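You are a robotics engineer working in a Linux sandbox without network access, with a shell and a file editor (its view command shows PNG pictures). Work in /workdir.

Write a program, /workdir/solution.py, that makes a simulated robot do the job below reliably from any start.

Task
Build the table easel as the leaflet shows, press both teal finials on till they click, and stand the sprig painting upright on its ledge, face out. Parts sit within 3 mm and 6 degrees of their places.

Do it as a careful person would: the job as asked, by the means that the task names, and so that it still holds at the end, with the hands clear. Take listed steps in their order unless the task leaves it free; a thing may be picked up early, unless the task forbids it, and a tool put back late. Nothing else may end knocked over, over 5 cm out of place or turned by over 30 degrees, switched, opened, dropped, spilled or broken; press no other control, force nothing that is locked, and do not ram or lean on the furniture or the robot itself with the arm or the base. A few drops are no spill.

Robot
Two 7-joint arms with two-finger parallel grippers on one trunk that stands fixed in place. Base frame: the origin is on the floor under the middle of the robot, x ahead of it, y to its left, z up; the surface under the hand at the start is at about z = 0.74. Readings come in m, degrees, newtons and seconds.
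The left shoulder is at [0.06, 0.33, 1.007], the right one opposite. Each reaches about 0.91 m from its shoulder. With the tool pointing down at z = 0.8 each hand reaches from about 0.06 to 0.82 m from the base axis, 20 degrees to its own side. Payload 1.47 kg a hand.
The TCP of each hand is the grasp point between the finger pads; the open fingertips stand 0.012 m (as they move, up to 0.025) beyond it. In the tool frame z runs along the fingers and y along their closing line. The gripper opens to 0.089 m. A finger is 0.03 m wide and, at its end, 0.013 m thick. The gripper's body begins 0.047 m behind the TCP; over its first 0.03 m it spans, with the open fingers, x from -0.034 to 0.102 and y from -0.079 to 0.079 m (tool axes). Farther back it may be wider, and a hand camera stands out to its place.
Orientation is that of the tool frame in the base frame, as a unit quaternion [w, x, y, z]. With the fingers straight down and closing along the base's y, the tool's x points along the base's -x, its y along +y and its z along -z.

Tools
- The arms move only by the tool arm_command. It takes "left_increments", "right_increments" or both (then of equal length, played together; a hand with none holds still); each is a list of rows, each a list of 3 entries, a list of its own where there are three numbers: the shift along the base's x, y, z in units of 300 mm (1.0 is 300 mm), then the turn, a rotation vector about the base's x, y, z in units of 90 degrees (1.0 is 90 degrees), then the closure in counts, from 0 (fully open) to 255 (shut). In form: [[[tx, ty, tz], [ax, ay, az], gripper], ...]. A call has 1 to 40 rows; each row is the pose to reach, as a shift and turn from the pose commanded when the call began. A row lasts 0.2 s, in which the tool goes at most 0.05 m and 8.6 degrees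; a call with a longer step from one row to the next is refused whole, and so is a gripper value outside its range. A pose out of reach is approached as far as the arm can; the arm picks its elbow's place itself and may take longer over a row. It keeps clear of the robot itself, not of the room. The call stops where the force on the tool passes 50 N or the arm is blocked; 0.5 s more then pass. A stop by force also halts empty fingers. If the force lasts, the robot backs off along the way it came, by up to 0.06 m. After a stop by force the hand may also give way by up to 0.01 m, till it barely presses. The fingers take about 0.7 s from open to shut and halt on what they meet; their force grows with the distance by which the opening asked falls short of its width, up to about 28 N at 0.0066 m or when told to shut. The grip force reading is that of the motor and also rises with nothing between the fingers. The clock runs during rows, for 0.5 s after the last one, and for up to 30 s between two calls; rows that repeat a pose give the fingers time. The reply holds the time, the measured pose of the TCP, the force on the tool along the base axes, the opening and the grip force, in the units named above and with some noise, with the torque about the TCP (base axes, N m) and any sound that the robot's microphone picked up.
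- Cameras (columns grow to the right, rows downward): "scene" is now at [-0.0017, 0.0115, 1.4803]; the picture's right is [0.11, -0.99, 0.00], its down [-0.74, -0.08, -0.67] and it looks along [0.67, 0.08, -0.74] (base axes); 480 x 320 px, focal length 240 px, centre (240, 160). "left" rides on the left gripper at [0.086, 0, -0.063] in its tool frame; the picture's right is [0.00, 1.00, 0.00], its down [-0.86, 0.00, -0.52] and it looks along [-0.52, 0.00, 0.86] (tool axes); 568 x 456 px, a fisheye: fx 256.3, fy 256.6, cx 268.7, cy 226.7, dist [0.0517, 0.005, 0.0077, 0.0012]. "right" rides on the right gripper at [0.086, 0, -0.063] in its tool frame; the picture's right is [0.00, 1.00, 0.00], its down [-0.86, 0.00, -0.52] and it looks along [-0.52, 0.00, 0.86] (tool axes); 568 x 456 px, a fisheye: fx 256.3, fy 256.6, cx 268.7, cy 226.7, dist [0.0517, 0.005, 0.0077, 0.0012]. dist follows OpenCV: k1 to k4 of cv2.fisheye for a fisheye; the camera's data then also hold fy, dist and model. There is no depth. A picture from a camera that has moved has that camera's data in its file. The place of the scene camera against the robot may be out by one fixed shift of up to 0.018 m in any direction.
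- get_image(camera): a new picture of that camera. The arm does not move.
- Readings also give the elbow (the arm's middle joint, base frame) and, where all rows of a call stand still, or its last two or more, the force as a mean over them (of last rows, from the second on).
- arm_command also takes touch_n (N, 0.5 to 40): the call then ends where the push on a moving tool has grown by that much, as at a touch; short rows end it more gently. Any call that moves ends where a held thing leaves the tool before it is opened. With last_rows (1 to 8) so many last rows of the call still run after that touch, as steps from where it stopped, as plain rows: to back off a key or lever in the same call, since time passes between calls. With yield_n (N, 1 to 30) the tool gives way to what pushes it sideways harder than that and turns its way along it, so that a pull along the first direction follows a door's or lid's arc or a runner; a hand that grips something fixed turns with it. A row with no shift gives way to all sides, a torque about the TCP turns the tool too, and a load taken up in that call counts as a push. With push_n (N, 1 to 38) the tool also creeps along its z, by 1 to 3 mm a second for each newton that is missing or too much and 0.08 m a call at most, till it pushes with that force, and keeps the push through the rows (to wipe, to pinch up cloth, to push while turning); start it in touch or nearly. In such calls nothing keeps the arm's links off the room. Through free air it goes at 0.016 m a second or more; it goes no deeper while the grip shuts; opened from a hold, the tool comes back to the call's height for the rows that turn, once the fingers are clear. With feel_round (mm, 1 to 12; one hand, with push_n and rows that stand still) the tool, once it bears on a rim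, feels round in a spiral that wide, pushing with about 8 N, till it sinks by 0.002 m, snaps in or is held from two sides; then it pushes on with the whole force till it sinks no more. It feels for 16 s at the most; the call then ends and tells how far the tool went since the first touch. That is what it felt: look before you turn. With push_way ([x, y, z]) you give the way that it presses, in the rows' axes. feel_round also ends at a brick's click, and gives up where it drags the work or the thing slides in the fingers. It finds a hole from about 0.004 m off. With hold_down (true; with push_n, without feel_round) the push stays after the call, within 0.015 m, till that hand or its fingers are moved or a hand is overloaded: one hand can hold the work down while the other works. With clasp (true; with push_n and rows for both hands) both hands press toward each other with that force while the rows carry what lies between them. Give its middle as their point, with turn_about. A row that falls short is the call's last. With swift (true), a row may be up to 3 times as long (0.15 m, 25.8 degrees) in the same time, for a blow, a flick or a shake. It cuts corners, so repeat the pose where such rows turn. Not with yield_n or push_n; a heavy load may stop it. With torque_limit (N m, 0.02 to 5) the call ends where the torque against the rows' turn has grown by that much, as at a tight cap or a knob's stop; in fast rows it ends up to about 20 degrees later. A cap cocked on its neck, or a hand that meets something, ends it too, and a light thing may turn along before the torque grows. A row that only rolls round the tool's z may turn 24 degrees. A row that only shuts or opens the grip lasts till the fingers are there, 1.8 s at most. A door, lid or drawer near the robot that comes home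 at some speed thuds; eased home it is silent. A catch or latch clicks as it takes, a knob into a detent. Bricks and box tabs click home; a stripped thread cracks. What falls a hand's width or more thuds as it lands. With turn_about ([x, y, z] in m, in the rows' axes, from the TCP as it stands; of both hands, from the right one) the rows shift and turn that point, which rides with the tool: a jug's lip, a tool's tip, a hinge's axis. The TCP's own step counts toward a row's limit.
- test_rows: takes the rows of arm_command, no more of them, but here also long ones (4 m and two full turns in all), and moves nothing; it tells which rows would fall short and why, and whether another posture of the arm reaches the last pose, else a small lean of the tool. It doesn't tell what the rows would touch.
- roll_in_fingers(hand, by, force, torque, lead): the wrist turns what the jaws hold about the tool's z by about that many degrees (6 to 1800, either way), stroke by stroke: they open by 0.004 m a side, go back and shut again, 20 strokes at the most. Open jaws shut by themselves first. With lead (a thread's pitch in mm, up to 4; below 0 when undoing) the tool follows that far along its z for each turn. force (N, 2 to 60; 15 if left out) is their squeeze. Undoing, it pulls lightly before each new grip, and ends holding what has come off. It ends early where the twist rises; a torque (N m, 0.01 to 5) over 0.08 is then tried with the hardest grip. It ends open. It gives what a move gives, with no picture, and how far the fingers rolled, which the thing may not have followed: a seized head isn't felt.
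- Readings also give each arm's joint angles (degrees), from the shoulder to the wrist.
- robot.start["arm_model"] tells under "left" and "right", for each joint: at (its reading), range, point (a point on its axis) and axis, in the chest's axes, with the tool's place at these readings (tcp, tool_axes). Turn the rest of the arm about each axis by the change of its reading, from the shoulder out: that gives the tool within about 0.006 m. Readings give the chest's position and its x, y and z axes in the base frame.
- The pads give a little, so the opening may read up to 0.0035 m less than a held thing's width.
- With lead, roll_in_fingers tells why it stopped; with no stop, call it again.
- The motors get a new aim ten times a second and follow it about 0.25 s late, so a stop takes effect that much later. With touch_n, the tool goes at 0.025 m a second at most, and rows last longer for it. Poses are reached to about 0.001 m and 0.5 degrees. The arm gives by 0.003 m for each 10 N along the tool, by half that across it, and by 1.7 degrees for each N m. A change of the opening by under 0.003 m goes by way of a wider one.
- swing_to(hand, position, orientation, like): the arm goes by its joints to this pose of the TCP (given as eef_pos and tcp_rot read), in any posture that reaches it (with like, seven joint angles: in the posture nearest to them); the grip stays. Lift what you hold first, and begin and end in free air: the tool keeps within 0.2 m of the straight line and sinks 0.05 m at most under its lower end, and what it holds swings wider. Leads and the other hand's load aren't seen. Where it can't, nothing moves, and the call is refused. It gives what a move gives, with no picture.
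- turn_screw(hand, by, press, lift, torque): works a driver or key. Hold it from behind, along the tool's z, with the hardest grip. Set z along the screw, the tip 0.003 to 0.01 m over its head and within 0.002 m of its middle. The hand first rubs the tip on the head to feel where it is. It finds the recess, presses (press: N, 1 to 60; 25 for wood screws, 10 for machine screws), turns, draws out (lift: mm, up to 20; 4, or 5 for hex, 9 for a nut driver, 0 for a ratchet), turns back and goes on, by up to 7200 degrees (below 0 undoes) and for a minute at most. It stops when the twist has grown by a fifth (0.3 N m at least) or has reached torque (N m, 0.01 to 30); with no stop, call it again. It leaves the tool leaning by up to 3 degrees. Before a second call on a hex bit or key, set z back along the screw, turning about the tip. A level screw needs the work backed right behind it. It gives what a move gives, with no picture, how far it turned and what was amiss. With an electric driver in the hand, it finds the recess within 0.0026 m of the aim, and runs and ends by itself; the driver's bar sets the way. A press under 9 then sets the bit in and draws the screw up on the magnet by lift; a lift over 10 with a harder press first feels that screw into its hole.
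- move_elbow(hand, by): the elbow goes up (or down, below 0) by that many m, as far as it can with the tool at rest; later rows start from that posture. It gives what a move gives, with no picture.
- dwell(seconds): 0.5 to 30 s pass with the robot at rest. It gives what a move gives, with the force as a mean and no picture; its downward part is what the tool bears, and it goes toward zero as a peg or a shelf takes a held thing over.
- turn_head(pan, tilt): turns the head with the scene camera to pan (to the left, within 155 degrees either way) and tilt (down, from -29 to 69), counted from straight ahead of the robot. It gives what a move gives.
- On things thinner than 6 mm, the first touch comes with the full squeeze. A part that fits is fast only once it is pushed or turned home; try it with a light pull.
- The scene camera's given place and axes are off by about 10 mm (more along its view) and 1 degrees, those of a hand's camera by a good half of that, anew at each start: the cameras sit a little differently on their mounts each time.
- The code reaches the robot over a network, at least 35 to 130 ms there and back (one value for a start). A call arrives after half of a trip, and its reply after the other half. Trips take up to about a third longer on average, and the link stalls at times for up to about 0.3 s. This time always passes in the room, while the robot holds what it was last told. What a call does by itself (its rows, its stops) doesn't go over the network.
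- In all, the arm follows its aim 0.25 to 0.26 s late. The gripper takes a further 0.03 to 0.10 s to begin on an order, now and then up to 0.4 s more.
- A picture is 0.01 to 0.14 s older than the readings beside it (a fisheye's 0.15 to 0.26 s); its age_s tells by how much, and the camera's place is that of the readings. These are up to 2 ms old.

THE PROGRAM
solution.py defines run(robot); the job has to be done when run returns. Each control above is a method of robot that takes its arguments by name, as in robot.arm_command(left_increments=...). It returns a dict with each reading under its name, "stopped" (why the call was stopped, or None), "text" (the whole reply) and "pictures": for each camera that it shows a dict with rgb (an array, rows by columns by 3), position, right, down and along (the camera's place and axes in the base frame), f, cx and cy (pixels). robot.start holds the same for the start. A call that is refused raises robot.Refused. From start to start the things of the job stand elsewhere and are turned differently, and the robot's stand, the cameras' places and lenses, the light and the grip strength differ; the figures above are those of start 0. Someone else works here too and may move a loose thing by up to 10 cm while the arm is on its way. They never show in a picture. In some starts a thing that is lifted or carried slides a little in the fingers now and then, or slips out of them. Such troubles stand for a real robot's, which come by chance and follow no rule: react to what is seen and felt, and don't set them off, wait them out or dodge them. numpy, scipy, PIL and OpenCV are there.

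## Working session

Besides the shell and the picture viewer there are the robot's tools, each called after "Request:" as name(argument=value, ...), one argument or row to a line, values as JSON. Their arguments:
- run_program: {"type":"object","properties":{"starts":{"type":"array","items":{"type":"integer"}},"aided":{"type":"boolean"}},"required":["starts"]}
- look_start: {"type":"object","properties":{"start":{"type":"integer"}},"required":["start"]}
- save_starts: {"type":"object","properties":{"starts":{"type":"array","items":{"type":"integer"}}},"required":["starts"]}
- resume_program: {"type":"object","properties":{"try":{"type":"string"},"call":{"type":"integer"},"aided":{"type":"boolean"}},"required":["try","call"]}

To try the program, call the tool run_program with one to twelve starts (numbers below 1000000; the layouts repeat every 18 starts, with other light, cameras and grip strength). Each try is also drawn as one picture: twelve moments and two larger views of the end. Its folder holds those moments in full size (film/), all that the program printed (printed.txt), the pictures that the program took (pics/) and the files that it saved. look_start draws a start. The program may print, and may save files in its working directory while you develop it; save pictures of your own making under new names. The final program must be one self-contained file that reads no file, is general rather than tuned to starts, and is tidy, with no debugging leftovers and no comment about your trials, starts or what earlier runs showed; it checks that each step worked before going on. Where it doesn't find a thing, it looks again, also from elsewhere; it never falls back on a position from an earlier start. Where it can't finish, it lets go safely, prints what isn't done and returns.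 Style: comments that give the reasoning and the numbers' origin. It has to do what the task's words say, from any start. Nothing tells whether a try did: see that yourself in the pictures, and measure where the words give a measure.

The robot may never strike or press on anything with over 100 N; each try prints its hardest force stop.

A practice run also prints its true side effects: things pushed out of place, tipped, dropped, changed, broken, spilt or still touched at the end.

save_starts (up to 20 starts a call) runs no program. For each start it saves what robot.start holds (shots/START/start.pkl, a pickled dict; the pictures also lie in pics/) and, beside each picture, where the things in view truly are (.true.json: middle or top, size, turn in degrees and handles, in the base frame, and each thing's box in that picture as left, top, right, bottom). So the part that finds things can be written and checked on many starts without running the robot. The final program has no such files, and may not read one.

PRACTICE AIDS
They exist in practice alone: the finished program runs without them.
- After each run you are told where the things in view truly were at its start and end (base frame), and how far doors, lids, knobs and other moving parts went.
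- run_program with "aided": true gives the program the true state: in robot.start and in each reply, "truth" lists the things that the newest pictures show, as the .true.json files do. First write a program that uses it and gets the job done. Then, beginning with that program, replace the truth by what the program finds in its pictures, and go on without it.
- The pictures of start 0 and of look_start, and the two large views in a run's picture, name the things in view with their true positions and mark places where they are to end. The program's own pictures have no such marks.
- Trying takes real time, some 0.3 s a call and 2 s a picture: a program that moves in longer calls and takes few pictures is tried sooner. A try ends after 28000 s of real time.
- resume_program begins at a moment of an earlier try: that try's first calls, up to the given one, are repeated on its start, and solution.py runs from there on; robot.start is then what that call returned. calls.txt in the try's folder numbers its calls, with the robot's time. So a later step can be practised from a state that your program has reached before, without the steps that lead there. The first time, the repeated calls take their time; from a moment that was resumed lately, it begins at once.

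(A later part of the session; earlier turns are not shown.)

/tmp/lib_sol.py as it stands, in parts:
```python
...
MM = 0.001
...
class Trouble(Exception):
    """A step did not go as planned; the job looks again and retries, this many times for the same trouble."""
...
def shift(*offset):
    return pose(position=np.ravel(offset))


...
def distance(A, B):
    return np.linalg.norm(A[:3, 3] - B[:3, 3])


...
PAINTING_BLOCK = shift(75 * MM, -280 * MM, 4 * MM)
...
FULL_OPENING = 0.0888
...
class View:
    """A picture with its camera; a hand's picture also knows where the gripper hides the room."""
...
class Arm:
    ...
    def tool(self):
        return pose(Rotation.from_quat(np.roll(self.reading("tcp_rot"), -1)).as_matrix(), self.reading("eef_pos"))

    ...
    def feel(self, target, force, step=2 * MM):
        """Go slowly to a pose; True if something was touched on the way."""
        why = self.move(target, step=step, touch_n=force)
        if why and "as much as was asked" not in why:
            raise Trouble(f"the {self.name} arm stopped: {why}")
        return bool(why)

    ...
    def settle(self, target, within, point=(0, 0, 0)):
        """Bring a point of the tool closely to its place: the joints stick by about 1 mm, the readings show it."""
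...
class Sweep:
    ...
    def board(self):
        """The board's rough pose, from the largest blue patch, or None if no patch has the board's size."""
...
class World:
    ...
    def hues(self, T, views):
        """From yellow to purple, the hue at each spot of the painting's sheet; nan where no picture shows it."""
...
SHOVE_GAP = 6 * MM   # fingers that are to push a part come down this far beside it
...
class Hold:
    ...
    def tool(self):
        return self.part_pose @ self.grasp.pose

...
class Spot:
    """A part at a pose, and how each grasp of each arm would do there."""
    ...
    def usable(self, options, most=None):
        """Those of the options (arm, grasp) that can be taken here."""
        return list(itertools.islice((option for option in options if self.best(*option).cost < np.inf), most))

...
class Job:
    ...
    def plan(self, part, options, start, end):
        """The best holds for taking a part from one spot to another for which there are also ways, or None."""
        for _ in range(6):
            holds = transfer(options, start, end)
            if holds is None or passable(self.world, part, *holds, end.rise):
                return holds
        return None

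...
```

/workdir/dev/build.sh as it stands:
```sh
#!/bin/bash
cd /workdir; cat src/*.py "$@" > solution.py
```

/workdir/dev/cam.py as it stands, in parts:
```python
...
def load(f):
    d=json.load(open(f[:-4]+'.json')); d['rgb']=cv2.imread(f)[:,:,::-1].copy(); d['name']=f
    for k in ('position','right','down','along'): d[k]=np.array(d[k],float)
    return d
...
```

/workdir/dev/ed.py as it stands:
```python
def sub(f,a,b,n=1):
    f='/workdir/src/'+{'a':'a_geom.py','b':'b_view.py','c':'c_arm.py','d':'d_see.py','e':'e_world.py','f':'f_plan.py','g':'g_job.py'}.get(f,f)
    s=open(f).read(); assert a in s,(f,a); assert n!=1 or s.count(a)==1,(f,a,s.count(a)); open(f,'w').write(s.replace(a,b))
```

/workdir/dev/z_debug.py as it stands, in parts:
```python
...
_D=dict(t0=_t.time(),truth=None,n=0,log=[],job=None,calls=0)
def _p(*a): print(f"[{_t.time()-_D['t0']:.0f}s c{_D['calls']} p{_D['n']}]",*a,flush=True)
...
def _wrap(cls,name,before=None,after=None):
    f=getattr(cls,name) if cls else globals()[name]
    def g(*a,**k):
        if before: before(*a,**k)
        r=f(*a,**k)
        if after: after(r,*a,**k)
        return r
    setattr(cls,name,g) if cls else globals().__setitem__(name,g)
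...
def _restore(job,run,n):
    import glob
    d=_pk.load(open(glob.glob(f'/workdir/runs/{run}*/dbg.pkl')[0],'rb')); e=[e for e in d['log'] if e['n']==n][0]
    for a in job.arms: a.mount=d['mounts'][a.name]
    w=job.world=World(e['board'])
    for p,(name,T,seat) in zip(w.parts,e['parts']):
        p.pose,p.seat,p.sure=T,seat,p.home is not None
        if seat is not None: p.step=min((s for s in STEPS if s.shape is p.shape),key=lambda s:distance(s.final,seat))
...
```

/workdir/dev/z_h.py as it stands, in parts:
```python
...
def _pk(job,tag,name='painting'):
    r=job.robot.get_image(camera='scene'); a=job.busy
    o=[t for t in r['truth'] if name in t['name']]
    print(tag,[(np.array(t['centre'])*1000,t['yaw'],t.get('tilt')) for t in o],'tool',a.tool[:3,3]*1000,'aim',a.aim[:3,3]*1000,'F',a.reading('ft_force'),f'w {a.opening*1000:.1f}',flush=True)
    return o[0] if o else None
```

```bash
cd /workdir; cat src/c_arm.py
```

```text
# ---------------------------------------------------------------- arms

FINGERS_DOWN = pose(np.diag([1.0, -1.0, -1.0]))   # camera on the far side: the wrist's last joint is mid-range


class Chain:
    """An arm's kinematics from the model in robot.start; angles in radians."""

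    def __init__(self, model, chest):
        self.zero = np.radians(model["at"])
        self.low, self.high = np.radians(model["range"]).T
        self.low[4], self.high[4] = np.radians([-115, 115])   # farther round, the wrist has flipped and can't get back
        self.points, self.axes = apply(chest, model["point"]), unit(np.array(model["axis"])) @ chest[:3, :3].T
        self.tool = chest @ pose(Rotation.from_matrix(np.transpose(model["tool_axes"])).as_matrix(), model["tcp"])
        self.shoulder = self.points[0]
        # Places to work at keep this far from the joints' ends, for the robot picks its elbow a little
        # differently and a straightened arm gets stuck. Ways between them may use up a third of that.
        self.margins = np.radians([[10, 10, 10, 42, 10, 10, 24], [10, 10, 10, 6, 10, 10, 24]])

    def forward(self, q):
        """The tool's pose, and a point on and the direction of each joint's axis."""
        R, t, points, axes = np.eye(3), np.zeros(3), np.empty((7, 3)), np.empty((7, 3))
        for i, rotation in enumerate((q - self.zero)[:, None] * self.axes):
            points[i], axes[i] = R @ self.points[i] + t, R @ self.axes[i]
            R = R @ cv2.Rodrigues(rotation)[0]
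            t = points[i] - R @ self.points[i]
        return pose(R, t) @ self.tool, points, axes

    def solve(self, T, q, rounds=12, strict=True):
        """Joint angles near q for the pose T, with the elbow kept up; None if there are none."""
        weight, margins = np.array([1, 1, 1, 0.3, 0.3, 0.3]), self.margins * (1 if strict else 0.67)
        for count in range(rounds):
            tool, points, axes = self.forward(q)
            error = np.append(T[:3, 3] - tool[:3, 3], np.radians(rotation_between(tool, T))) * weight
            if count and np.linalg.norm(error) < 0.001:
                return q
            jacobian = np.vstack([np.cross(axes, tool[:3, 3] - points).T, axes.T]) * weight[:, None]
            back = jacobian.T @ np.linalg.inv(jacobian @ jacobian.T + 1e-4 * np.eye(6))
            change = back @ error
            if count < rounds / 2:
                change -= (np.eye(7) - back @ jacobian)[:, 2] * 0.3 * q[2]
            q = np.clip(q + change * min(1, 0.4 / (np.abs(change).max() + 1e-9)),
                        self.low + margins[0], self.high - margins[1])
        return None

    def roll(self, T):
        """How far the tool is turned from the direction in which the arm reaches out to it."""
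        x, y, _ = T[:3, 3] - self.shoulder
        yaw = np.arctan2(T[1, 0] + T[0, 1], T[0, 0] - T[1, 1])
        return (np.arctan2(y, x) - yaw + np.pi) % (2 * np.pi) - np.pi

    def near(self, T):
        """A quick test that rules out poses far out of reach: the wrist lies some 0.24 m behind the TCP."""
        return np.linalg.norm(apply(T, (0, 0, -0.24)) - self.shoulder) < 0.73

    def natural(self, T, strict=True):
        """The plain elbow-up posture for a pose, or None."""
        x, y, _ = T[:3, 3] - self.shoulder
        mirror = np.sign(self.axes[0, 2])   # the left arm's odd joints count backwards
        guess = np.array([np.arctan2(y, x) * mirror, 0.1, 0, 1.8, 0, 1.3, self.roll(T) * mirror])
        return self.solve(T, guess, 24, strict) if self.near(T) else None

    def within_reach(self, T):
        """The pose, drawn in toward the shoulder as far as need be; None if 0.2 m won't do."""
        inward = unit((self.shoulder - T[:3, 3]) * (1, 1, 0))
        return next((P for P in (shift(inward * d) @ T for d in np.arange(0, 0.21, 0.02))
                     if self.natural(P) is not None), None)

    def halfway(self, A, B):
        """The pose between two, turned the way round that the wrist can go."""
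        T = pose(turn(rotation_between(A, B), 0.5)[:3, :3] @ A[:3, :3], (A[:3, 3] + B[:3, 3]) / 2)
        if abs(self.roll(T) - (self.roll(A) + self.roll(B)) / 2) > np.pi / 2:
            T = T @ turn(Z, 180)
        return T

    def wrist_room(self, q, solids):
        """How far the wrist and the forearm, as balls of 55 mm radius, are from solids and from the robot's body."""
        _, points, axes = self.forward(q)
        wrist = np.linspace(points[6] + axes[6] * ((points[5] - points[6]) @ axes[6]), points[5], 3)
        # By test_rows, the wrist must stay 0.06 m before the shoulders and 0.24 m from the other one.
        chest = (wrist - self.shoulder)[:, 0].min() - 0.06
        other_arm = np.linalg.norm(wrist - self.shoulder * (1, -1, 1), axis=1).min() - 0.24
        balls = np.vstack([wrist, np.linspace(points[5], points[3], 6)[1:]])
        return min(clearance(balls, solids, 0.08) - 0.055, chest, other_arm)


class Arm:
    """One arm: its readings, the pose it was last told, and its basic moves."""

    def __init__(self, robot, readings, name):
        self.robot, self.readings, self.name = robot, readings, name
        self.sign = 1 if name == "left" else -1
        chest = pose(np.transpose(readings["chest axes"]), readings["chest position"])
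        self.chain = Chain(robot.start["arm_model"][name], chest)
        self.aim, self.closure = self.tool, 0
        self.mount = None   # the camera's pose in the tool frame, once calibrated
        self.heard = ""
        self.strained = False   # whether it has fallen short of a pose since it last took the plain posture
        self.rest = level((0.33, 0.52 * self.sign, 1.1), 30 * self.sign) @ FINGERS_DOWN

    def reading(self, key):
        return np.array(self.readings[f"{self.name}_{key}"], float)

    @property
    def tool(self):
        return pose(Rotation.from_quat(np.roll(self.reading("tcp_rot"), -1)).as_matrix(), self.reading("eef_pos"))

    @property
    def opening(self):
        return float(self.reading("width"))

    @property
    def joints(self):
        return np.radians(self.reading("joint angles"))

    def twist(self):
        """By how much the farthest joint is off the plain posture."""
        plain = self.chain.natural(self.tool, strict=False)
        return 180 if plain is None else np.degrees(np.abs(self.joints - plain).max())

    def call(self, control, **arguments):
        try:
            reply = getattr(self.robot, control)(**arguments)
        except self.robot.Refused as refusal:
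            raise Trouble(f"the robot refused: {refusal}") from None
        self.readings.update(reply)
        self.heard += " ".join(line for line in reply["text"].splitlines() if line.startswith("heard"))
        return reply

    def play(self, poses, **options):
        """Go through poses, one a row. Returns why the arm stopped early, or None."""
        for first in range(0, len(poses), 40):
            part = poses[first:first + 40]
            rows = [[((T[:3, 3] - self.aim[:3, 3]) / 0.3).tolist(), (rotation_between(self.aim, T) / 90).tolist(),
                     self.closure] for T in part]
            reply = self.call("arm_command", **{self.name + "_increments": rows}, **options)
            why = reply["stopped"] or ("out of reach" if "out of reach" in reply["text"] else None)
            if not why:
                self.aim = part[-1]
                continue
            self.aim, self.strained = self.tool, self.strained or why == "out of reach"
            if "row's line" in reply["text"]:   # after a touch the aim stays on the way, beside the tool
                way = along([part[0]] + part, 0.2 * MM, 0.5)
                self.aim = min(way, key=lambda T: distance(T, self.aim))
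            return why
        return None

    def move(self, *poses, step=0.04, **options):
        """Go straight from pose to pose; the last row is repeated so that the arm is at rest afterwards."""
        rows = along([self.aim, *poses], step, np.clip(step * 250, 2, 7.5))
        return self.play(rows + rows[-1:], **options)

    def travel(self, *poses, step=0.04):
        far = distance(self.aim, poses[-1]) > 0.06
        why = self.move(*poses, step=step)
        if why:
            raise Trouble(f"the {self.name} arm stopped: {why}")
        if far:   # rows count from the robot's own aim, which a stop leaves a little unknown: learn it back
            self.aim = shift(0.3 * (self.tool[:3, 3] - self.aim[:3, 3])) @ self.aim

    def feel(self, target, force, step=2 * MM):
        """Go slowly to a pose; True if something was touched on the way."""
        why = self.move(target, step=step, touch_n=force)
        if why and "as much as was asked" not in why:
            raise Trouble(f"the {self.name} arm stopped: {why}")
        return bool(why)

    def creep(self, target):
        """A short move close to things, on which nothing should be met."""
        if self.feel(target, 6, step=5 * MM):
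            raise Trouble(f"the {self.name} hand met something")

    def settle(self, target, within, point=(0, 0, 0)):
        """Bring a point of the tool closely to its place: the joints stick by about 1 mm, the readings show it."""
        for _ in range(4):
            error = apply(target, point) - apply(self.tool, point)
            twist = rotation_between(self.tool, target)
            if np.linalg.norm(error * (1, 1, 0.4)) < within and np.linalg.norm(twist) < 0.5:
                return
            aim = pose(turn(twist, 0.7 * (np.linalg.norm(twist) > 0.25))[:3, :3] @ self.aim[:3, :3])
            aim[:3, 3] = apply(self.aim, point) + 0.7 * error - apply(aim, point)
            self.travel(aim, step=0.01)

    def grip(self, opening):
        closure = int(np.clip(round(255 * (1 - opening / FULL_OPENING)), 0, 255))
        if closure != self.closure:
            self.closure = closure
            self.play([self.aim] * 3)

    def swing(self, T):
        """Take the plain posture at a pose in free air."""
        q = self.chain.natural(T)
        self.call("swing_to", hand=self.name, position=T[:3, 3].tolist(), like=np.degrees(q).tolist(),
                  orientation=np.roll(Rotation.from_matrix(T[:3, :3]).as_quat(), 1).tolist())
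        self.aim, self.strained = self.tool, False

    def look(self):
        time.sleep(0.4)   # a picture is a quarter second old: the arm must have been at rest by then
        picture = self.call("get_image", camera=self.name)["pictures"][self.name]
        return View(picture, self.tool, self.opening, self.mount)
```

```bash
cd /workdir; for r in 031_start33 031_start37 024_start21; do grep -n -A8 "STEP painting" runs/$r/log.txt | cut -c1-170; done; grep -n -A30 "STEP painting" runs/031_start34/log.txt | cut -c1-170 | head -60; cat dev/z_h.py
```

```text
96:[785s c157 p45] STEP painting
97-[785s c157 p45]   pick painting right at [ 617.3 -129.9  858.6] lean 0 roll -71 grasp [  0.    0.  109.2] open 30 cost 0.1
98-[798s c160 p46]     track painting s=0.80 n=117 d=[-0.5  0.  -0.1] r=[-0.  -0.  -0.5] 
99-[807s c163 p47]     track painting s=0.78 n=109 d=[ 0.3 -0.3 -0. ] r=[-0.   0.   0.3] 
100-[814s c166 p47]   gripped w=11.9 dq=[-19.   2.  23.  -0. -14.   1.   9.]
101-[836s c169 p48]     track painting in hand s=0.87 n=63 d=[ 0.2 -0.   0.8] r=[ 0.  -0.1 -0.1] err [-0.   0.4 -0.5] yaw -0.1
102-[837s c169 p48]     track base s=0.68 n=795 d=[ 0.6 -0.8  0.4] r=[-0.1  0.1  0.1] 
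103-[846s c171 p49]     track painting in hand s=0.89 n=63 d=[0.3 0.2 0.7] r=[-0.1 -0.  -0. ] err [ 0.6 -0.1 -0.2] yaw -0.1
104-[847s c171 p49]     track base s=0.68 n=722 d=[-0.  -0.7 -0. ] r=[-0.1 -0.  -0.2] 
99:[806s c163 p46] STEP painting
100-[806s c163 p46]   pick painting right at [ 666.7 -179.9  858.8] lean 0 roll -76 grasp [  0.    0.  109.2] open 30 cost 0.1
101-[828s c166 p47]     track painting s=0.78 n=88 d=[ 0.2 -0.4 -0.1] r=[ 0.   0.  -0.3] 
102-[839s c169 p48]     track painting s=0.71 n=108 d=[0.2 0.2 0. ] r=[-0.   0.   0.5] 
103-[847s c171 p48]   gripped w=11.9 dq=[-11.   1.  15.  -0. -10.   1.   6.]
104-[869s c174 p49]     track painting in hand s=0.89 n=65 d=[-0.3  0.2 -0.2] r=[-0.2 -0.2  0. ] err [ 0.2 -0.5 -0.6] yaw -0.0
105-[871s c174 p49]     track base s=0.67 n=780 d=[ 0.3 -0.4  1.1] r=[-0.   0.2 -0.2] 
106-[879s c176 p50]     track painting in hand s=0.83 n=64 d=[-0.1  0.3 -0.4] r=[-0.2 -0.1  0. ] err [ 0.3 -0.7 -0.3] yaw -0.4
107-[880s c176 p50]     track base s=0.69 n=711 d=[-0.7 -0.5  0.3] r=[-0.1  0.1 -0.1] 
94:[930s c148 p44] STEP painting
95-[930s c148 p44]   pick painting right at [ 667.2 -329.6  857.7] lean 0 roll -90 grasp [  0.    0.  109.2] open 30 cost 0.1
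96-[940s c151 p45]     track painting s=0.79 n=88 d=[-0.2 -0.1 -0.1] r=[-0.  -0.  -0.2] 
97-[949s c154 p46]     track painting s=0.74 n=96 d=[ 0.1 -0.1 -0.1] r=[-0.   0.   0.2] 
98-[952s c155 p46]   gripped w=12.1 dq=[-11.   1.  14.  -0.  -9.   1.   5.]
99-[968s c158 p47]     track painting in hand s=0.78 n=57 d=[-0.2  0.1  0.1] r=[-0.  -0.1 -0.1] err [ 0.4 -0.8 -1. ] yaw 0.4
100-[969s c158 p47]     track base s=0.64 n=616 d=[ 1.  -0.6  0.3] r=[-0.1  0.  -0.2] 
101-[977s c160 p48]     track painting in hand s=0.90 n=55 d=[-0.5 -0.   0.3] r=[-0.  -0.4  0. ] err [ 0.6 -1.4 -1.8] yaw 0.4
102-[977s c160 p48]     track base s=0.68 n=577 d=[ 0.4 -0.   0.2] r=[-0.  -0.  -0.1] 
94:[788s c154 p44] STEP painting
95-[788s c154 p44]   pick painting right at [ 666.8 -279.7  858.7] lean 0 roll -86 grasp [  0.    0.  109.2] open 30 cost 0.1
96-[807s c157 p45]     track painting s=0.81 n=157 d=[-0.  -0.1 -0.1] r=[-0.   0.1 -0.5] 
97-[819s c160 p46]     track painting s=0.80 n=127 d=[ 0.5 -0.2 -0.2] r=[-0.  -0.   0.2] 
98-[825s c163 p46]   gripped w=11.8 dq=[-12.   1.  16.  -0. -10.   1.   6.]
99-[841s c165 p46]     STOPPED stopped in row 17 (right hand): the held thing left the tool; the commanded pose is now the measured one [421.   -6.9 937.6]
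100-Trying again: the right arm stopped: stopped in row 17 (right hand): the held thing left the tool; the commanded pose is now the measured one.
101-[841s c165 p46]   recover
102-[841s c165 p46]   release
103-[845s c167 p46]   audit
104-[909s c176 p49]     track base s=0.74 n=2976 d=[-0.3 -0.1  0.2] r=[0.1 0.1 0. ] 
105-[909s c176 p49]     track finial s=0.81 n=180 d=[0.1 0.2 0.6] r=[ 0.1  0.  -0. ] err [-0.2  0.1 -0.2] yaw 64.2
106-[910s c176 p49]     track finial s=0.81 n=170 d=[ 0.2 -0.2  0.5] r=[-0.  0. -0.] err [-0.5 -0.4 -0.2] yaw -5.8
107-[910s c176 p49]     track rail s=0.81 n=412 d=[-0.1  0.1 -0.2] r=[-0.  -0.2  0.2] err [ 0.4 -0.  -0.4] yaw 0.4
108-[911s c176 p49]     track ledge s=0.80 n=622 d=[ 0.1  0.5 -0.7] r=[0.  0.4 0.1] err [-0.1  0.4 -1.5] yaw 0.3
109-[912s c176 p49]     track side s=0.80 n=335 d=[-0.2 -0.1 -0.3] r=[-0.3  0.3 -0.4] err [ 0.6 -0.2 -0.6] yaw -0.2
110-[912s c176 p49]     track side s=0.87 n=282 d=[ 0.1  0.2 -0.1] r=[ 0.1  0.1 -0.3] err [ 0.6  0.2 -0.3] yaw -0.1
111-[912s c176 p49]    truth: l side [531.  42. 843.] y-90 t0; l side [531. -42. 843.] y-90 t0;  ledge [500.   0. 797.] y-90 t0; p rail [555.   0. 920.] y90 t0; inting [ 
112-[912s c176 p49]   find
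113-[957s c182 p52]   search 
114-      painting [ 447.  -128.1  769.5] tilt 90 err [ 1.  -0.5  0.3] yaw -82.3
115-[985s c186 p54]   confirm painting True 0.80 tilt 90 head 102 err [ 0.6 -0.2  0.6] yaw -79.4
116:[985s c186 p54] STEP painting
117-[985s c186 p54]   regrasp
118-[985s c186 p54]   dislodge
119-[985s c186 p54]   push
120-[999s c189 p54]     feel 4N -> False short by [-0.4  0.8  0.7] F=[ 0.4 -0.5 -0.3] 
121-[1006s c191 p54]     feel 4N -> False short by [-1.7  1.3 -0.3] F=[0.4 0.8 1. ] 
122-Trying again: the painting had to be pushed clear.
123-[1009s c192 p54]   recover
124-[1009s c192 p54]   audit
125-[1042s c199 p57]     track base s=0.73 n=2979 d=[-0.2  0.4  0.2] r=[-0.1  0.1 -0.1] 
126-[1042s c199 p57]     track finial s=0.77 n=167 d=[0.3 0.1 0.5] r=[ 0.  0. -0.] err [-0.  -0.4 -0.1] yaw 64.1
127-[1042s c199 p57]     track finial s=0.79 n=170 d=[0.1 0.  0.5] r=[-0.  0.  0.] err [-0.5  0.5 -0.1] yaw -5.9
128-[1043s c199 p57]     track rail s=0.78 n=394 d=[-0.1  0.1 -0.1] r=[ 0.1 -0.2  0.3] err [ 0.4 -0.4 -0.2] yaw 0.4
129-[1043s c199 p57]     track ledge s=0.79 n=642 d=[-0.1  0.4 -0.4] r=[-0.1  0.4 -0.2] err [-0.4 -0.2 -1.1] yaw -0.1
130-[1044s c199 p57]     track side s=0.80 n=344 d=[-0.2 -0.3 -0.4] r=[-0.3  0.3 -0.3] err [ 0.6  0.2 -0.5] yaw -0.1
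131-[1044s c199 p57]     track side s=0.83 n=288 d=[ 0.1  0.3 -0.1] r=[ 0.   0.2 -0.2] err [ 0.6  0.8 -0.2] yaw -0.1
132-[1044s c199 p57]    truth: l side [531.  42. 843.] y-90 t0; l side [531. -42. 843.] y-90 t0;  ledge [500.   1. 797.] y-90 t0; p rail [555.   1. 920.] y90 t0; inting [
133-[1044s c199 p57]   find
134-[1085s c205 p60]   search 
135-      painting [ 457.7 -168.1  761.3] tilt 83 err [-0.8 -0.3  0.2] yaw 20.4
136-[1114s c209 p62]   confirm painting True 0.79 tilt 83 head 9 err [-0.7 -0.2  0.4] yaw 20.1
137:[1114s c209 p62] STEP painting
138-[1114s c209 p62]   regrasp
139-[1114s c209 p62]   dislodge
140-Trying again: the painting cannot be taken where it lies.
141-[1115s c209 p62]   recover
142-[1115s c209 p62]   audit
143-[1153s c215 p65]     track base s=0.74 n=2906 d=[ 0.1 -0.   0. ] r=[ 0. -0.  0.] 
144-[1154s c215 p65]     track finial s=0.76 n=170 d=[0.2 0.  0.3] r=[0. 0. 0.] err [-0.2 -0.5 -0.3] yaw 64.1
145-[1154s c215 p65]     track finial s=0.75 n=173 d=[ 0.1 -0.   0.4] r=[0.1 0.  0. ] err [-0.5  0.4 -0.2] yaw -5.9
146-[1154s c215 p65]     track rail s=0.75 n=395 d=[-0.2 -0.  -0.1] r=[ 0.2 -0.2  0.2] err [ 0.4 -0.6 -0.2] yaw 0.3
147-[1155s c215 p65]     track ledge s=0.77 n=644 d=[-0.1  0.4 -0.1] r=[-0.   0.3 -0.2] err [-0.4 -0.3 -0.8] yaw -0.1
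148-[1155s c215 p65]     track side s=0.80 n=335 d=[-0.1  0.  -0.7] r=[-0.2  0.3 -0.2] err [ 0.7  0.4 -0.8] yaw -0.1
149-[1156s c215 p65]     track side s=0.84 n=286 d=[ 0.2  0.4 -0.1] r=[-0.   0.3 -0.3] err [ 0.8  0.8 -0.2] yaw -0.2
150-[1156s c215 p65]    truth: l side [531.  42. 843.] y-90 t0; l side [531. -42. 843.] y-90 t0;  ledge [500.   1. 797.] y-90 t0; p rail [555.   1. 920.] y90 t0; inting [
151:[1156s c215 p65] STEP painting
152-[1156s c215 p65]   regrasp
153-[1156s c215 p65]   dislodge

np.set_printoptions(precision=1,suppress=True,linewidth=200)
_SH={'easel side':SIDE,'easel ledge':LEDGE,'easel top rail':RAIL,'sprig painting':PAINTING,'teal finial':FINIAL,'easel base':BASE}
def _world(truth):
    b=[t for t in truth if t['name']=='easel base'][0]['centre']
    w=World(shift(b[0]+0.06,b[1],0.746)); free=list(w.parts)
    for t in sorted(truth,key=lambda t:-t['centre'][1]):
        if t['name'] in _SH:
            p=[p for p in free if p.shape is _SH[t['name']]][0]; free.remove(p)
            p.pose=level(t['centre'],t['yaw']+90)@shift(-p.shape.middle); p.sure=True
    return w
def _pk(job,tag,name='painting'):
    r=job.robot.get_image(camera='scene'); a=job.busy
    o=[t for t in r['truth'] if name in t['name']]
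    print(tag,[(np.array(t['centre'])*1000,t['yaw'],t.get('tilt')) for t in o],'tool',a.tool[:3,3]*1000,'aim',a.aim[:3,3]*1000,'F',a.reading('ft_force'),f'w {a.opening*1000:.1f}',flush=True)
    return o[0] if o else None
```

```bash
cd /workdir; cat > dev/z_res.py <<'E'
def _survey(job):
    import glob
    _restore(job,_RES[0],_RES[1])
    d=_pk.load(open(glob.glob(f'/workdir/runs/{_RES[0]}*/dbg.pkl')[0],'rb'))
    vs=[]
    for e in d['log'][:14]:
        pic=dict(e['pic']); pic['rgb']=cv2.imdecode(pic['rgb'],cv2.IMREAD_COLOR); vs.append(View(pic,e['tool'],e['opening'],d['mounts'][e['cam']]))
    w=job.world; w.picture=w.hues(w.board@PAINTING_BLOCK,vs)
    job.busy=max(job.arms,key=lambda a:distance(a.aim,a.rest))
    for a in job.arms: a.closure=int(np.clip(round(255*(1-a.opening/FULL_OPENING)),0,255))
Job.survey=_survey
_D['cap']=2700
E
cat > /tmp/cfg.py <<'E'
_RES=('031_start33',46); _D['drops']=dict(painting=1)
E
dev/build.sh dev/z_debug.py dev/z_res.py /tmp/cfg.py; sed -n 155,160p runs/031_start33/calls.txt | cut -c1-200
```

```text
155 355.3 s arm_command
156 356.9 s arm_command
157 357.3 s get_image
158 361.2 s arm_command
159 362.6 s arm_command
160 363.0 s get_image
```

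Request:
resume_program(
  try="031_start33",
  call=157,
  aided=true,
)

```text
start 33: the program ran to its end; ended at 1332 s after 220 calls; force stops 0; side effects: none; picture: runs/036_start33/film.png
truly, at the start (base frame, m): easel side middle [0.482, 0.34, 0.841], turned -90.0 degrees; easel side middle [0.482, -0.04, 0.841], turned -90.0 degrees; easel ledge middle [0.643, 0.441, 0.756], turned 118.0 degrees; easel top rail middle [0.598, 0.042, 0.752], turned 89.0 degrees; sprig painting middle [0.617, -0.13, 0.801], turned -90.0 degrees; teal finial middle [0.602, 0.32, 0.757], turned 96.0 degrees; teal finial middle [0.417, 0.026, 0.757], turned 68.0 degrees; easel base middle [0.482, 0.15, 0.755], turned -90.0 degrees; blue project board middle [0.542, 0.15, 0.754], turned -90.0 degrees; table easel leaflet middle [0.812, 0.15, 0.873], turned -90.0 degrees
truly, at the end (base frame, m): easel side middle [0.481, 0.192, 0.843], turned -90.0 degrees; easel side middle [0.481, 0.108, 0.843], turned -90.0 degrees; easel ledge middle [0.646, 0.503, 0.756], turned 163.0 degrees; easel top rail middle [0.505, 0.15, 0.92], turned 90.0 degrees; sprig painting middle [0.344, 0.067, 0.748], turned -139.0 degrees; teal finial middle [0.506, 0.192, 0.938], turned 1.0 degrees; teal finial middle [0.506, 0.108, 0.938], turned 69.0 degrees; blue project board middle [0.542, 0.15, 0.754], turned -90.0 degrees; table easel leaflet middle [0.812, 0.15, 0.873], turned -90.0 degrees; easel base middle [0.482, 0.15, 0.755], turned -90.0 degrees; red t-shirt middle [0.512, -0.6, 0.742]
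INJECT drop of painting at row 10/13
Trying again: injected drop.
Trying again: the ledge had to be pushed.
Trying again: the ledge had to be pushed.
Trying again: the ledge had to be pushed.
Trying again: the ledge had to be pushed.
Trying again: the ledge had to be pushed.
Trying again: the ledge had to be pushed.
Trying again: the ledge had to be pushed.
end, clock
```

```bash
cd /workdir; cut -c1-200 runs/036_start33/log.txt | head -120
```

```text
[324s c0 p0] STEP painting
[326s c0 p0]   pick painting right at [ 617.3 -129.9  858.6] lean 0 roll -71 grasp [  0.    0.  109.2] open 30 cost 0.1
[336s c3 p1]     track painting s=0.77 n=94 d=[-0.9 -0.  -0.1] r=[-0.  -0.  -0.4] 
[343s c6 p2]     track painting s=0.80 n=109 d=[ 0.4 -0.2 -0.1] r=[-0.  -0.   0.2] 
[348s c8 p2]   gripped w=11.9 dq=[-16.   1.  19.  -0. -12.   1.   7.]
[353s c9 p2] INJECT drop of painting at row 10/13 [452.2  -7.  891.6]
Trying again: injected drop.
[361s c11 p2]   recover
[361s c11 p2]   release
[364s c13 p2]   audit
[402s c22 p5]     track base s=0.66 n=2926 d=[ 0.7 -0.9  0.4] r=[-0.1 -0.1 -0.1] 
[403s c22 p5]     track finial s=0.83 n=181 d=[0.2 0.  0.4] r=[ 0. -0. -0.] err [-0.3 -0.1 -0.7] yaw 20.9
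[403s c22 p5]     track finial s=0.84 n=182 d=[0.3 0.1 0.4] r=[-0.   0.1 -0. ] err [-0.  -0.1 -0.7] yaw 88.9
[404s c22 p5]     track rail s=0.86 n=422 d=[-0.1  0.  -0.2] r=[ 0.  -0.1 -0. ] err [ 0.5 -0.1 -0.8] yaw -0.1
[405s c22 p5]     track ledge s=0.12 n=571 d=[ 0.3 -0.4 -0.3] r=[0.  0.  0.1] err [-192.8 -291.3   39.5] yaw -28.0
[405s c22 p5]     track side s=0.86 n=424 d=[-0.2 -0.  -0.3] r=[-0.   0.3 -0.1] err [ 0.5 -0.1 -0.9] yaw 0.8
[406s c22 p5]     track side s=0.77 n=476 d=[-0.1 -0.1 -0.7] r=[-0.   0.3  0.1] err [ 0.8 -0.2 -1.3] yaw 0.0
[406s c22 p5]    truth: l side [481. 192. 843.] y-90 t0; l side [481. 108. 843.] y-91 t0;  ledge [643. 441. 756.] y118 t0; p rail [505. 150. 920.] y90 t0; inting [344.  67. 748.] y-139 t173; finial [5
[406s c22 p5]   find
[453s c28 p8]   search 
      painting [311.3 106.1 741.9] tilt 85 err [ 0.2  0.3 -2. ] yaw 48.6
[491s c34 p11]   confirm painting True 0.82 tilt 95 head -179 err [ 0.4  0.4 -1.7] yaw 50.4
[491s c34 p11]   find
[546s c40 p14]   search 
      ledge [638.9 437.  744.9] tilt 0 err [-1.1 -2.3 -0.6] yaw 0.1
[590s c44 p16]   confirm ledge True 0.81 0.07 0.45 0.40 0.50 0.44 0.32 0.57 tilt 0 head -152 err [ 0.1 -0.2 -0.6] yaw 0.2
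[590s c44 p16] STEP ledge
[592s c44 p16]   regrasp
[786s c44 p16]   dislodge
[786s c44 p16]   push
[818s c47 p16]     feel 4N -> False short by [1.5 1.2 0.9] F=[-0.1 -0.1 -0.1] 
[822s c50 p16]     feel 4N -> True short by [  1.2 -50.1   0.9] F=[ 1.2  0.7 -0.5] 
Trying again: the ledge had to be pushed.
[824s c51 p16]   recover
[824s c51 p16]   audit
[853s c58 p19]     track base s=0.79 n=2587 d=[-0.1 -0.1 -0.1] r=[-0.   0.  -0.1] 
[853s c58 p19]     track finial s=0.82 n=181 d=[ 0.2 -0.   0.4] r=[ 0.1  0.1 -0. ] err [-0.4 -0.2 -0.7] yaw 20.8
[854s c58 p19]     track finial s=0.83 n=181 d=[0.3 0.1 0.3] r=[-0.1  0.1 -0. ] err [-0.1 -0.1 -0.8] yaw 88.8
[854s c58 p19]     track rail s=0.86 n=422 d=[-0.1  0.  -0.1] r=[-0.  -0.2  0. ] err [ 0.4 -0.1 -0.8] yaw -0.1
[855s c58 p19]     track side s=0.86 n=420 d=[-0.1 -0.  -0.8] r=[-0.1  0.3 -0.4] err [ 0.5 -0.1 -1.5] yaw 0.4
[856s c58 p19]     track side s=0.78 n=472 d=[-0.2 -0.  -1. ] r=[0.  0.3 0. ] err [ 0.7 -0.1 -1.7] yaw -0.2
[856s c58 p19]    truth: l side [481. 192. 843.] y-90 t0; l side [481. 108. 843.] y-91 t0;  ledge [643. 441. 756.] y118 t0; p rail [505. 150. 920.] y90 t0; inting [344.  67. 748.] y-139 t173; finial [
[856s c58 p19]   find
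[890s c66 p22]   search 
      ledge [639.8 438.8 744.9] tilt 0 err [-0.1 -0.5 -0.6] yaw 0.4
[912s c70 p24]   confirm ledge True 0.81 0.03 0.45 0.40 0.49 0.44 0.35 0.57 tilt 0 head -152 err [ 0.1 -0.4 -0.6] yaw 0.3
[912s c70 p24] STEP ledge
[914s c70 p24]   regrasp
[1115s c70 p24]   dislodge
[1115s c70 p24]   push
[1149s c73 p24]     feel 4N -> False short by [0.3 1.  0.5] F=[ 0.8 -0.1  0.3] 
[1158s c77 p24]     feel 4N -> False short by [-0.7  0.1  0.6] F=[ 0.3 -1.4 -0.3] 
Trying again: the ledge had to be pushed.
[1160s c78 p24]   recover
[1160s c78 p24]   audit
[1193s c85 p27]     track base s=0.79 n=2595 d=[0.1 0.3 0. ] r=[ 0. -0.  0.] 
[1194s c85 p27]     track finial s=0.82 n=181 d=[ 0.2 -0.   0.4] r=[ 0.1  0.  -0. ] err [-0.3  0.  -0.7] yaw 20.8
[1194s c85 p27]     track finial s=0.82 n=181 d=[0.3 0.1 0.3] r=[-0.   0.1  0. ] err [-0.   0.2 -0.8] yaw 88.9
[1195s c85 p27]     track rail s=0.87 n=423 d=[-0.1 -0.  -0.2] r=[-0.  -0.2  0. ] err [ 0.5  0.1 -0.8] yaw -0.1
[1196s c85 p27]     track side s=0.87 n=423 d=[-0.1  0.  -0.4] r=[-0.1  0.3 -0.3] err [ 0.6  0.2 -1.1] yaw 0.5
[1197s c85 p27]     track side s=0.78 n=471 d=[-0.2 -0.  -0.6] r=[0.  0.3 0.3] err [ 0.6  0.2 -1.3] yaw 0.1
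[1197s c85 p27]    truth: l side [481. 192. 843.] y-90 t0; l side [481. 108. 843.] y-91 t0;  ledge [656. 454. 756.] y133 t0; p rail [505. 150. 920.] y90 t0; inting [344.  67. 748.] y-139 t173; finial 
[1197s c85 p27]   find
[1238s c93 p30]   search 
      ledge [653.2 451.6 744.9] tilt 0 err [-0.3 -0.  -0.6] yaw 0.2
[1262s c97 p32]   confirm ledge True 0.82 0.56 0.49 0.34 0.44 0.48 0.42 0.43 tilt 0 head -137 err [-0.2  0.2 -0.6] yaw 0.3
[1262s c97 p32] STEP ledge
[1263s c97 p32]   regrasp
[1443s c97 p32]   dislodge
[1444s c97 p32]   push
[1474s c100 p32]     feel 4N -> False short by [1.1 0.3 0.3] F=[-0.1  0.7  0.1] 
[1480s c104 p32]     feel 4N -> True short by [ -0.1 -26.   -0.4] F=[ 0.1  1.1 -0.1] 
Trying again: the ledge had to be pushed.
[1483s c105 p32]   recover
[1483s c105 p32]   audit
[1512s c112 p35]     track base s=0.79 n=2568 d=[-0.3  0.  -0.2] r=[0.  0.1 0. ] 
[1512s c112 p35]     track finial s=0.81 n=180 d=[ 0.3 -0.   0.4] r=[ 0.1  0.1 -0. ] err [-0.4 -0.1 -0.9] yaw 20.9
[1512s c112 p35]     track finial s=0.81 n=183 d=[0.3 0.1 0.3] r=[-0.1  0.1  0. ] err [-0.1  0.1 -1. ] yaw 88.9
[1513s c112 p35]     track rail s=0.87 n=422 d=[-0.1  0.  -0.2] r=[-0.  -0.1  0.1] err [ 0.4 -0.  -1. ] yaw -0.1
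[1514s c112 p35]     track side s=0.86 n=417 d=[-0.1  0.  -0.4] r=[-0.1  0.3 -0.4] err [ 0.4  0.1 -1.3] yaw 0.5
[1515s c112 p35]     track side s=0.78 n=470 d=[-0.3  0.  -0.6] r=[-0.   0.3  0.1] err [ 0.4  0.2 -1.4] yaw -0.1
[1515s c112 p35]    truth: l side [481. 192. 843.] y-90 t0; l side [481. 108. 843.] y-91 t0;  ledge [660. 460. 756.] y139 t0; p rail [505. 150. 920.] y90 t0; inting [344.  67. 748.] y-139 t173; finial
[1515s c112 p35]   find
[1551s c120 p38]   search 
      ledge [658.1 457.5 744.9] tilt 0 err [ 0.4  0.2 -0.6] yaw 0.4
[1572s c124 p40]   confirm ledge True 0.83 0.52 0.50 0.42 0.43 0.46 0.46 0.44 tilt 0 head -131 err [ 0.2  0.3 -0.6] yaw 0.4
[1572s c124 p40] STEP ledge
[1573s c124 p40]   regrasp
[1725s c124 p40]   dislodge
[1725s c124 p40]   push
[1760s c127 p40]     feel 4N -> False short by [-0.6  0.9 -0.5] F=[-1.   0.5  0.9] 
[1765s c129 p40]     feel 4N -> False short by [ 0.6 -0.  -0.2] F=[-0.1  0.   0.7] 
Trying again: the ledge had to be pushed.
[1767s c130 p40]   recover
[1767s c130 p40]   audit
[1792s c137 p43]     track base s=0.80 n=2602 d=[0.4 0.1 0.1] r=[ 0.  -0.1  0.1] 
[1793s c137 p43]     track finial s=0.83 n=182 d=[ 0.2 -0.   0.4] r=[ 0.1  0.  -0. ] err [-0.2 -0.  -0.9] yaw 20.9
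[1793s c137 p43]     track finial s=0.81 n=180 d=[0.3 0.1 0.3] r=[-0.   0.1 -0. ] err [ 0.   0.1 -0.9] yaw 88.9
[1794s c137 p43]     track rail s=0.85 n=423 d=[-0.1  0.  -0.2] r=[-0.  -0.2 -0. ] err [ 0.6  0.1 -0.9] yaw -0.1
[1794s c137 p43]     track side s=0.86 n=421 d=[-0.  -0.  -0.5] r=[-0.   0.2 -0.2] err [ 0.8  0.1 -1.3] yaw 0.8
[1795s c137 p43]     track side s=0.79 n=473 d=[-0.1 -0.  -1. ] r=[-0.1  0.2  0. ] err [ 0.8  0.1 -1.7] yaw -0.0
[1795s c137 p43]    truth: l side [481. 192. 843.] y-90 t0; l side [481. 108. 843.] y-91 t0;  ledge [670. 479. 756.] y153 t0; p rail [505. 150. 920.] y90 t0; inting [344.  67. 748.] y-139 t173; finial
[1795s c137 p43]   find
[1822s c143 p46]   search 
      ledge [667.8 475.9 744.9] tilt 0 err [-0.6  0.  -0.6] yaw -0.5
[1843s c147 p48]   confirm ledge True 0.82 0.42 0.45 0.43 0.44 0.37 0.43 0.44 tilt 0 head -117 err [-0.5  0.2 -0.6] yaw -0.4
[1843s c147 p48] STEP ledge
[1845s c147 p48]   regrasp
[1990s c147 p48]   dislodge
[1991s c147 p48]   push
[2028s c150 p48]     feel 4N -> False short by [-0.9  0.8 -0.7] F=[-0.8 -0.4 -0.5] 
[2032s c152 p48]     feel 4N -> True short by [ 16.1 -26.9  -1. ] F=[-0.5  0.1 -1.5] 
Trying again: the ledge had to be pushed.
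[2034s c153 p48]   recover
[2034s c153 p48]   audit
[2071s c162 p51]     track base s=0.79 n=2610 d=[-0.2 -0.   0. ] r=[-0.  0.  0.] 
[2072s c162 p51]     track finial s=0.81 n=179 d=[ 0.1 -0.1  0.3] r=[ 0.  0. -0.] err [-0.3 -0.1 -0.9] yaw 20.9
[2072s c162 p51]     track finial s=0.83 n=181 d=[0.3 0.1 0.3] r=[-0.1  0.   0. ] err [ 0.   0.1 -0.8] yaw 89.0
[2073s c162 p51]     track rail s=0.85 n=423 d=[-0.1 -0.  -0.3] r=[ 0.  -0.2  0. ] err [ 0.6  0.  -1. ] yaw -0.1
[2073s c162 p51]     track side s=0.85 n=423 d=[-0.3  0.1 -0.2] r=[ 0.   0.3 -0.3] err [ 0.5  0.2 -1. ] yaw 0.6
```

View /workdir/runs/036_start33/film.png

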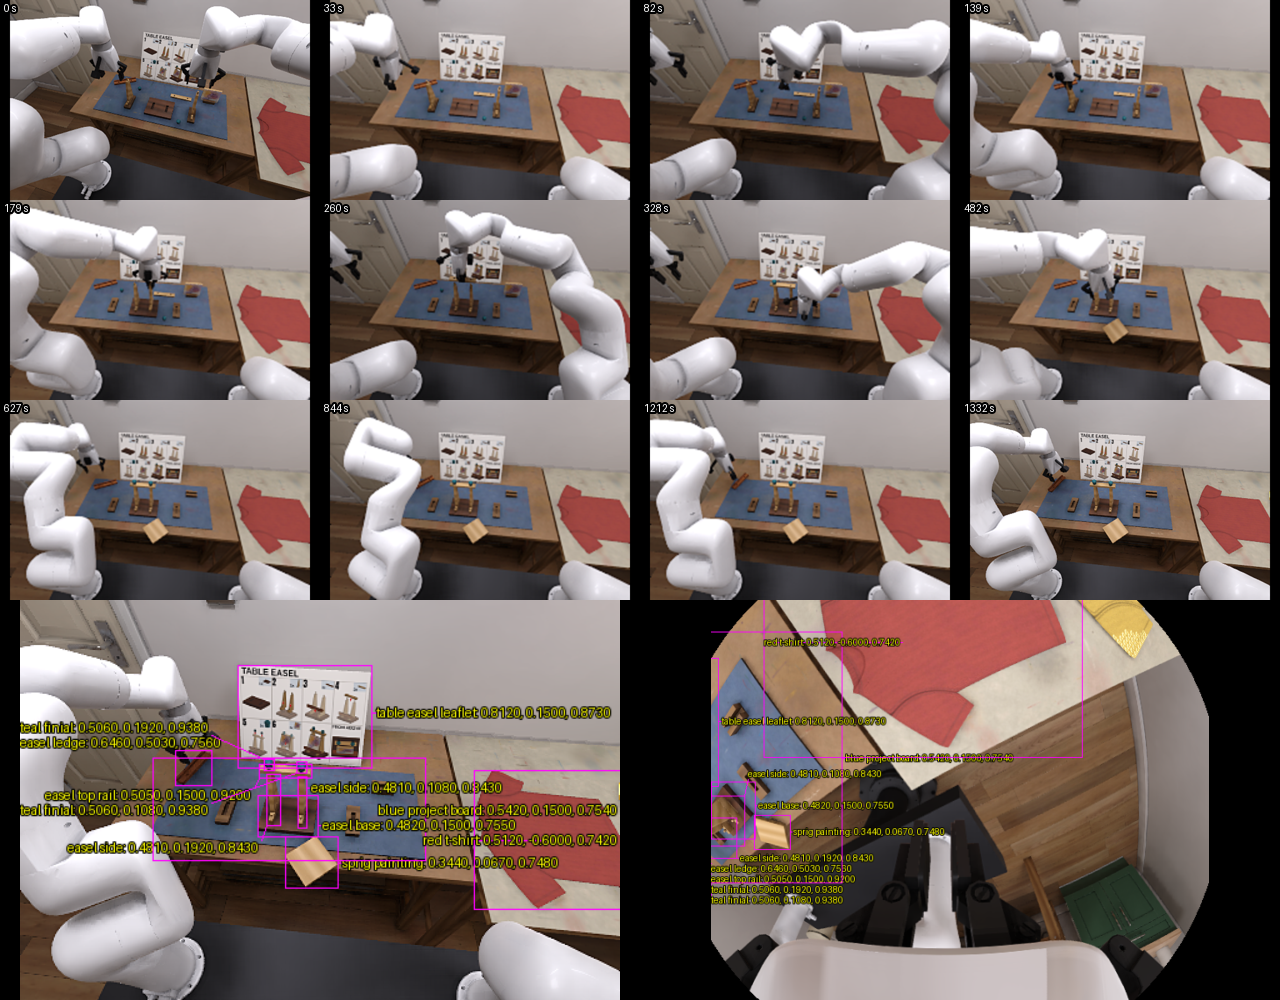

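```bash
cd /workdir; grep -c "Trying" runs/031_start33/log.txt runs/031_start37/log.txt runs/024_start21/log.txt; grep -n "ledge" runs/031_start33/log.txt | head -8 | cut -c1-170; python3 - <<'E'
import sys; sys.path.insert(0,'dev')
from ed import sub
sub('g','''        holds = self.plan(part, firm, Spot(world, part, part.pose), end)
''','''        if not end.usable(firm, 1):
            raise Trouble(f"no hand has room to put the {part.name} in")
        holds = self.plan(part, firm, Spot(world, part, part.pose), end)
''')
sub('g','''        if not arm.feel(hold.tool, 4, step=5 * MM):
            arm.settle(hold.tool, 0.6 * MM)
            arm.feel(shift(way * (SHOVE_GAP + length)) @ arm.aim, 4, step=2 * MM if length < 0.02 else 5 * MM)
''','''        if not arm.feel(hold.tool, 5, step=5 * MM):
            arm.settle(hold.tool, 0.6 * MM)
            arm.feel(shift(way * (SHOVE_GAP + length)) @ arm.aim, 6, step=2 * MM if length < 0.02 else 4 * MM)
''')
E
cat >> dev/z_debug.py <<'E'
_wrap(Job,'push',before=lambda j,h,way,length:_p(f"    push {h.arm.name} way {way} len {length*1000:.0f} at {h.tool[:3,3]*1000} z {h.tool[:3,2]} y {h.tool[:3,1]}"))
E
cat > /tmp/cfg.py <<'E'
_RES=('031_start37',47); _D['drops']=dict(painting=1); _D['cap']=1500
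E
dev/build.sh dev/z_debug.py dev/z_res.py /tmp/cfg.py
```

```text
runs/031_start33/log.txt:0
runs/031_start37/log.txt:0
runs/024_start21/log.txt:0
9:      ledge [640.5 439.1 744.9] tilt 0 err [ 0.5 -0.2 -0.6] yaw 0.2 
38:[384s c72 p24] STEP ledge
39:[384s c72 p24]   pick ledge left at [643.5 440.8 772.6] lean 0 roll -107 grasp [-3.5  0.  27.7] open 45 cost 0.3
40:[405s c75 p25]   confirm ledge True 0.77 0.51 0.51 0.43 0.48 0.49 0.40 0.44 tilt 0 head -152 err [ 0.4 -0.3 -0.6] yaw 0.1
41:[419s c78 p26]     track ledge s=0.70 n=269 d=[0.1 0.2 0.5] r=[-0. -0. -0.] 
43:[464s c86 p27]     track ledge in hand s=0.68 n=233 d=[0.6 0.1 0.6] r=[-0.3  0.  -0. ] err [-0.1  0.3 -0.8] yaw 0.2
45:[473s c88 p28]     track ledge in hand s=0.67 n=234 d=[-0.   0.   0.1] r=[-0.3 -0.1 -0.1] err [-0.7  0.2 -1.4] yaw 0.3
50:[501s c95 p29]     track ledge s=0.80 n=260 d=[-0.2  0.5  0.2] r=[0.3 0.3 0.1] err [-0.2 -0.1 -0.7] yaw -0.2
```

Request:
resume_program(
  try="031_start37",
  call=163,
  aided=true,
)

```text
start 37: the program ran to its end; ended at 1020 s after 163 calls; force stops 0; side effects: te painting on the floor; picture: runs/037_start37/film.png
truly, at the start (base frame, m): easel side middle [0.531, 0.29, 0.841], turned -90.0 degrees; easel side middle [0.532, -0.09, 0.841], turned -90.0 degrees; easel ledge middle [0.68, 0.302, 0.756], turned 34.0 degrees; easel top rail middle [0.7, 0.168, 0.752], turned -94.0 degrees; sprig painting middle [0.667, -0.18, 0.801], turned -90.0 degrees; teal finial middle [0.471, 0.228, 0.757], turned 158.0 degrees; teal finial middle [0.724, -0.005, 0.757], turned -130.0 degrees; red t-shirt middle [0.562, -0.65, 0.742]; easel base middle [0.532, 0.1, 0.755], turned -90.0 degrees; blue project board middle [0.592, 0.1, 0.754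], turned -90.0 degrees
truly, at the end (base frame, m): easel side middle [0.532, 0.142, 0.843], turned -90.0 degrees; easel side middle [0.532, 0.059, 0.843], turned -90.0 degrees; easel ledge middle [0.5, 0.101, 0.797], turned -90.0 degrees; easel top rail middle [0.557, 0.101, 0.92], turned -89.0 degrees; sprig painting middle [0.236, -0.005, 0.006], turned 24.0 degrees; teal finial middle [0.556, 0.143, 0.939], turned 170.0 degrees; teal finial middle [0.556, 0.059, 0.938], turned -79.0 degrees; red t-shirt middle [0.562, -0.65, 0.742]
INJECT drop of painting at row 11/14
Trying again: injected drop.
Trying again: the painting cannot be taken where it lies.
Trying again: the painting cannot be taken where it lies.
Trying again: the painting cannot be taken where it lies.
Stopped: the painting cannot be taken where it lies.
Not done: painting.
end, clock
```

```bash
cd /workdir; grep -v "track \(side\|finial\|rail\|ledge\|base\)" runs/037_start37/log.txt | cut -c1-200 | sed 's/truth:.*inting/truth: painting/' | head -90
```

```text
[396s c0 p0] STEP painting
[397s c0 p0]   pick painting right at [ 666.7 -179.9  858.8] lean 0 roll -76 grasp [  0.    0.  109.2] open 30 cost 0.1
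[414s c3 p1]     track painting s=0.78 n=88 d=[ 0.3 -0.3 -0.1] r=[ 0.   0.  -0.3] 
[421s c6 p2]     track painting s=0.71 n=109 d=[0.2 0.1 0. ] r=[-0.   0.   0.3] 
[423s c7 p2]   gripped w=12.1 dq=[-11.   1.  14.  -0. -10.   1.   6.]
[427s c8 p2] INJECT drop of painting at row 11/14 [479.4 -40.  894.6]
[432s c9 p2]     heard: thud, thud
Trying again: injected drop.
[433s c10 p2]   recover
[433s c10 p2]   release
[435s c12 p2]   audit
[472s c19 p5]    truth: painting [236.  -5.   6.] y24 t0; finial [556.
[472s c19 p5]   find
[512s c25 p8]   search 
      painting LOST
[649s c56 p22]   search 
      painting [540.6  50.8 770.3] tilt 90 err [304.5 106.8 764.3] yaw -24.0 
      finial [724.3  -4.6 745.1] tilt 0 err [ 0.3  0.4 -0.4] yaw -3.6
[698s c62 p25]   confirm painting False 0.45
[712s c62 p25]   search 
      painting LOST
[835s c92 p39]   search 
      painting LOST
[904s c100 p42]   search 
      painting [591.9 100.8 770.3] tilt 90 err [304.9 105.5 764.3] yaw 66.3
[949s c108 p45]   confirm painting True 0.52 tilt 90 head -63 err [304.9 105.2 763.3] yaw 2.6
[949s c108 p45]   find
[974s c112 p47]   confirm finial True 0.68 0.50 0.32 0.40 0.40 0.37 0.29 0.33 0.34 0.33 tilt 0 head 54 err [-0.1  0.5 -0.4] yaw -86.0
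[974s c112 p47] STEP right finial
[982s c112 p47]   pick finial right at [722.7  -5.4 779.7] lean 24 roll -13 grasp [-1.5  0.  34.6] open 41 cost 1.0
[1010s c120 p49]   gripped w=22.5 dq=[-22.   6.  29.  -2. -44.   5.  26.]
[1045s c128 p51]     feel 5N -> True short by [ 0.3 -0.  16.3] F=[-0.2 -0.4  0.7] 
[1067s c135 p53]     heard: snap
[1067s c135 p53]     feel 5N -> True short by [-0.   0.4  9.6] F=[-0.1 -0.7  1.1] heard: snap
[1067s c135 p53]   press
[1069s c136 p53]   release
[1075s c139 p54] STEP painting
[1075s c139 p54]   regrasp
[1077s c139 p54]   dislodge
Trying again: the painting cannot be taken where it lies.
[1107s c139 p54]   recover
[1107s c139 p54]   audit
[1175s c149 p57]    truth: painting [236.  -5.   6.] y24 t0; finial [5
[1175s c149 p57] STEP painting
[1175s c149 p57]   regrasp
[1177s c149 p57]   dislodge
Trying again: the painting cannot be taken where it lies.
[1198s c149 p57]   recover
[1198s c149 p57]   audit
[1246s c155 p60]    truth: painting [236.  -5.   6.] y24 t0; finial [5
[1246s c155 p60] STEP painting
[1246s c155 p60]   regrasp
[1248s c155 p60]   dislodge
Trying again: the painting cannot be taken where it lies.
[1271s c155 p60]   recover
[1271s c155 p60]   audit
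[1324s c161 p63]    truth: painting [236.  -5.   6.] y24 t0; finial [5
[1324s c161 p63] STEP painting
[1324s c161 p63]   regrasp
[1326s c161 p63]   dislodge
Stopped: the painting cannot be taken where it lies.
Not done: painting.
[1382s c163 p63] end, clock 1020.5
```

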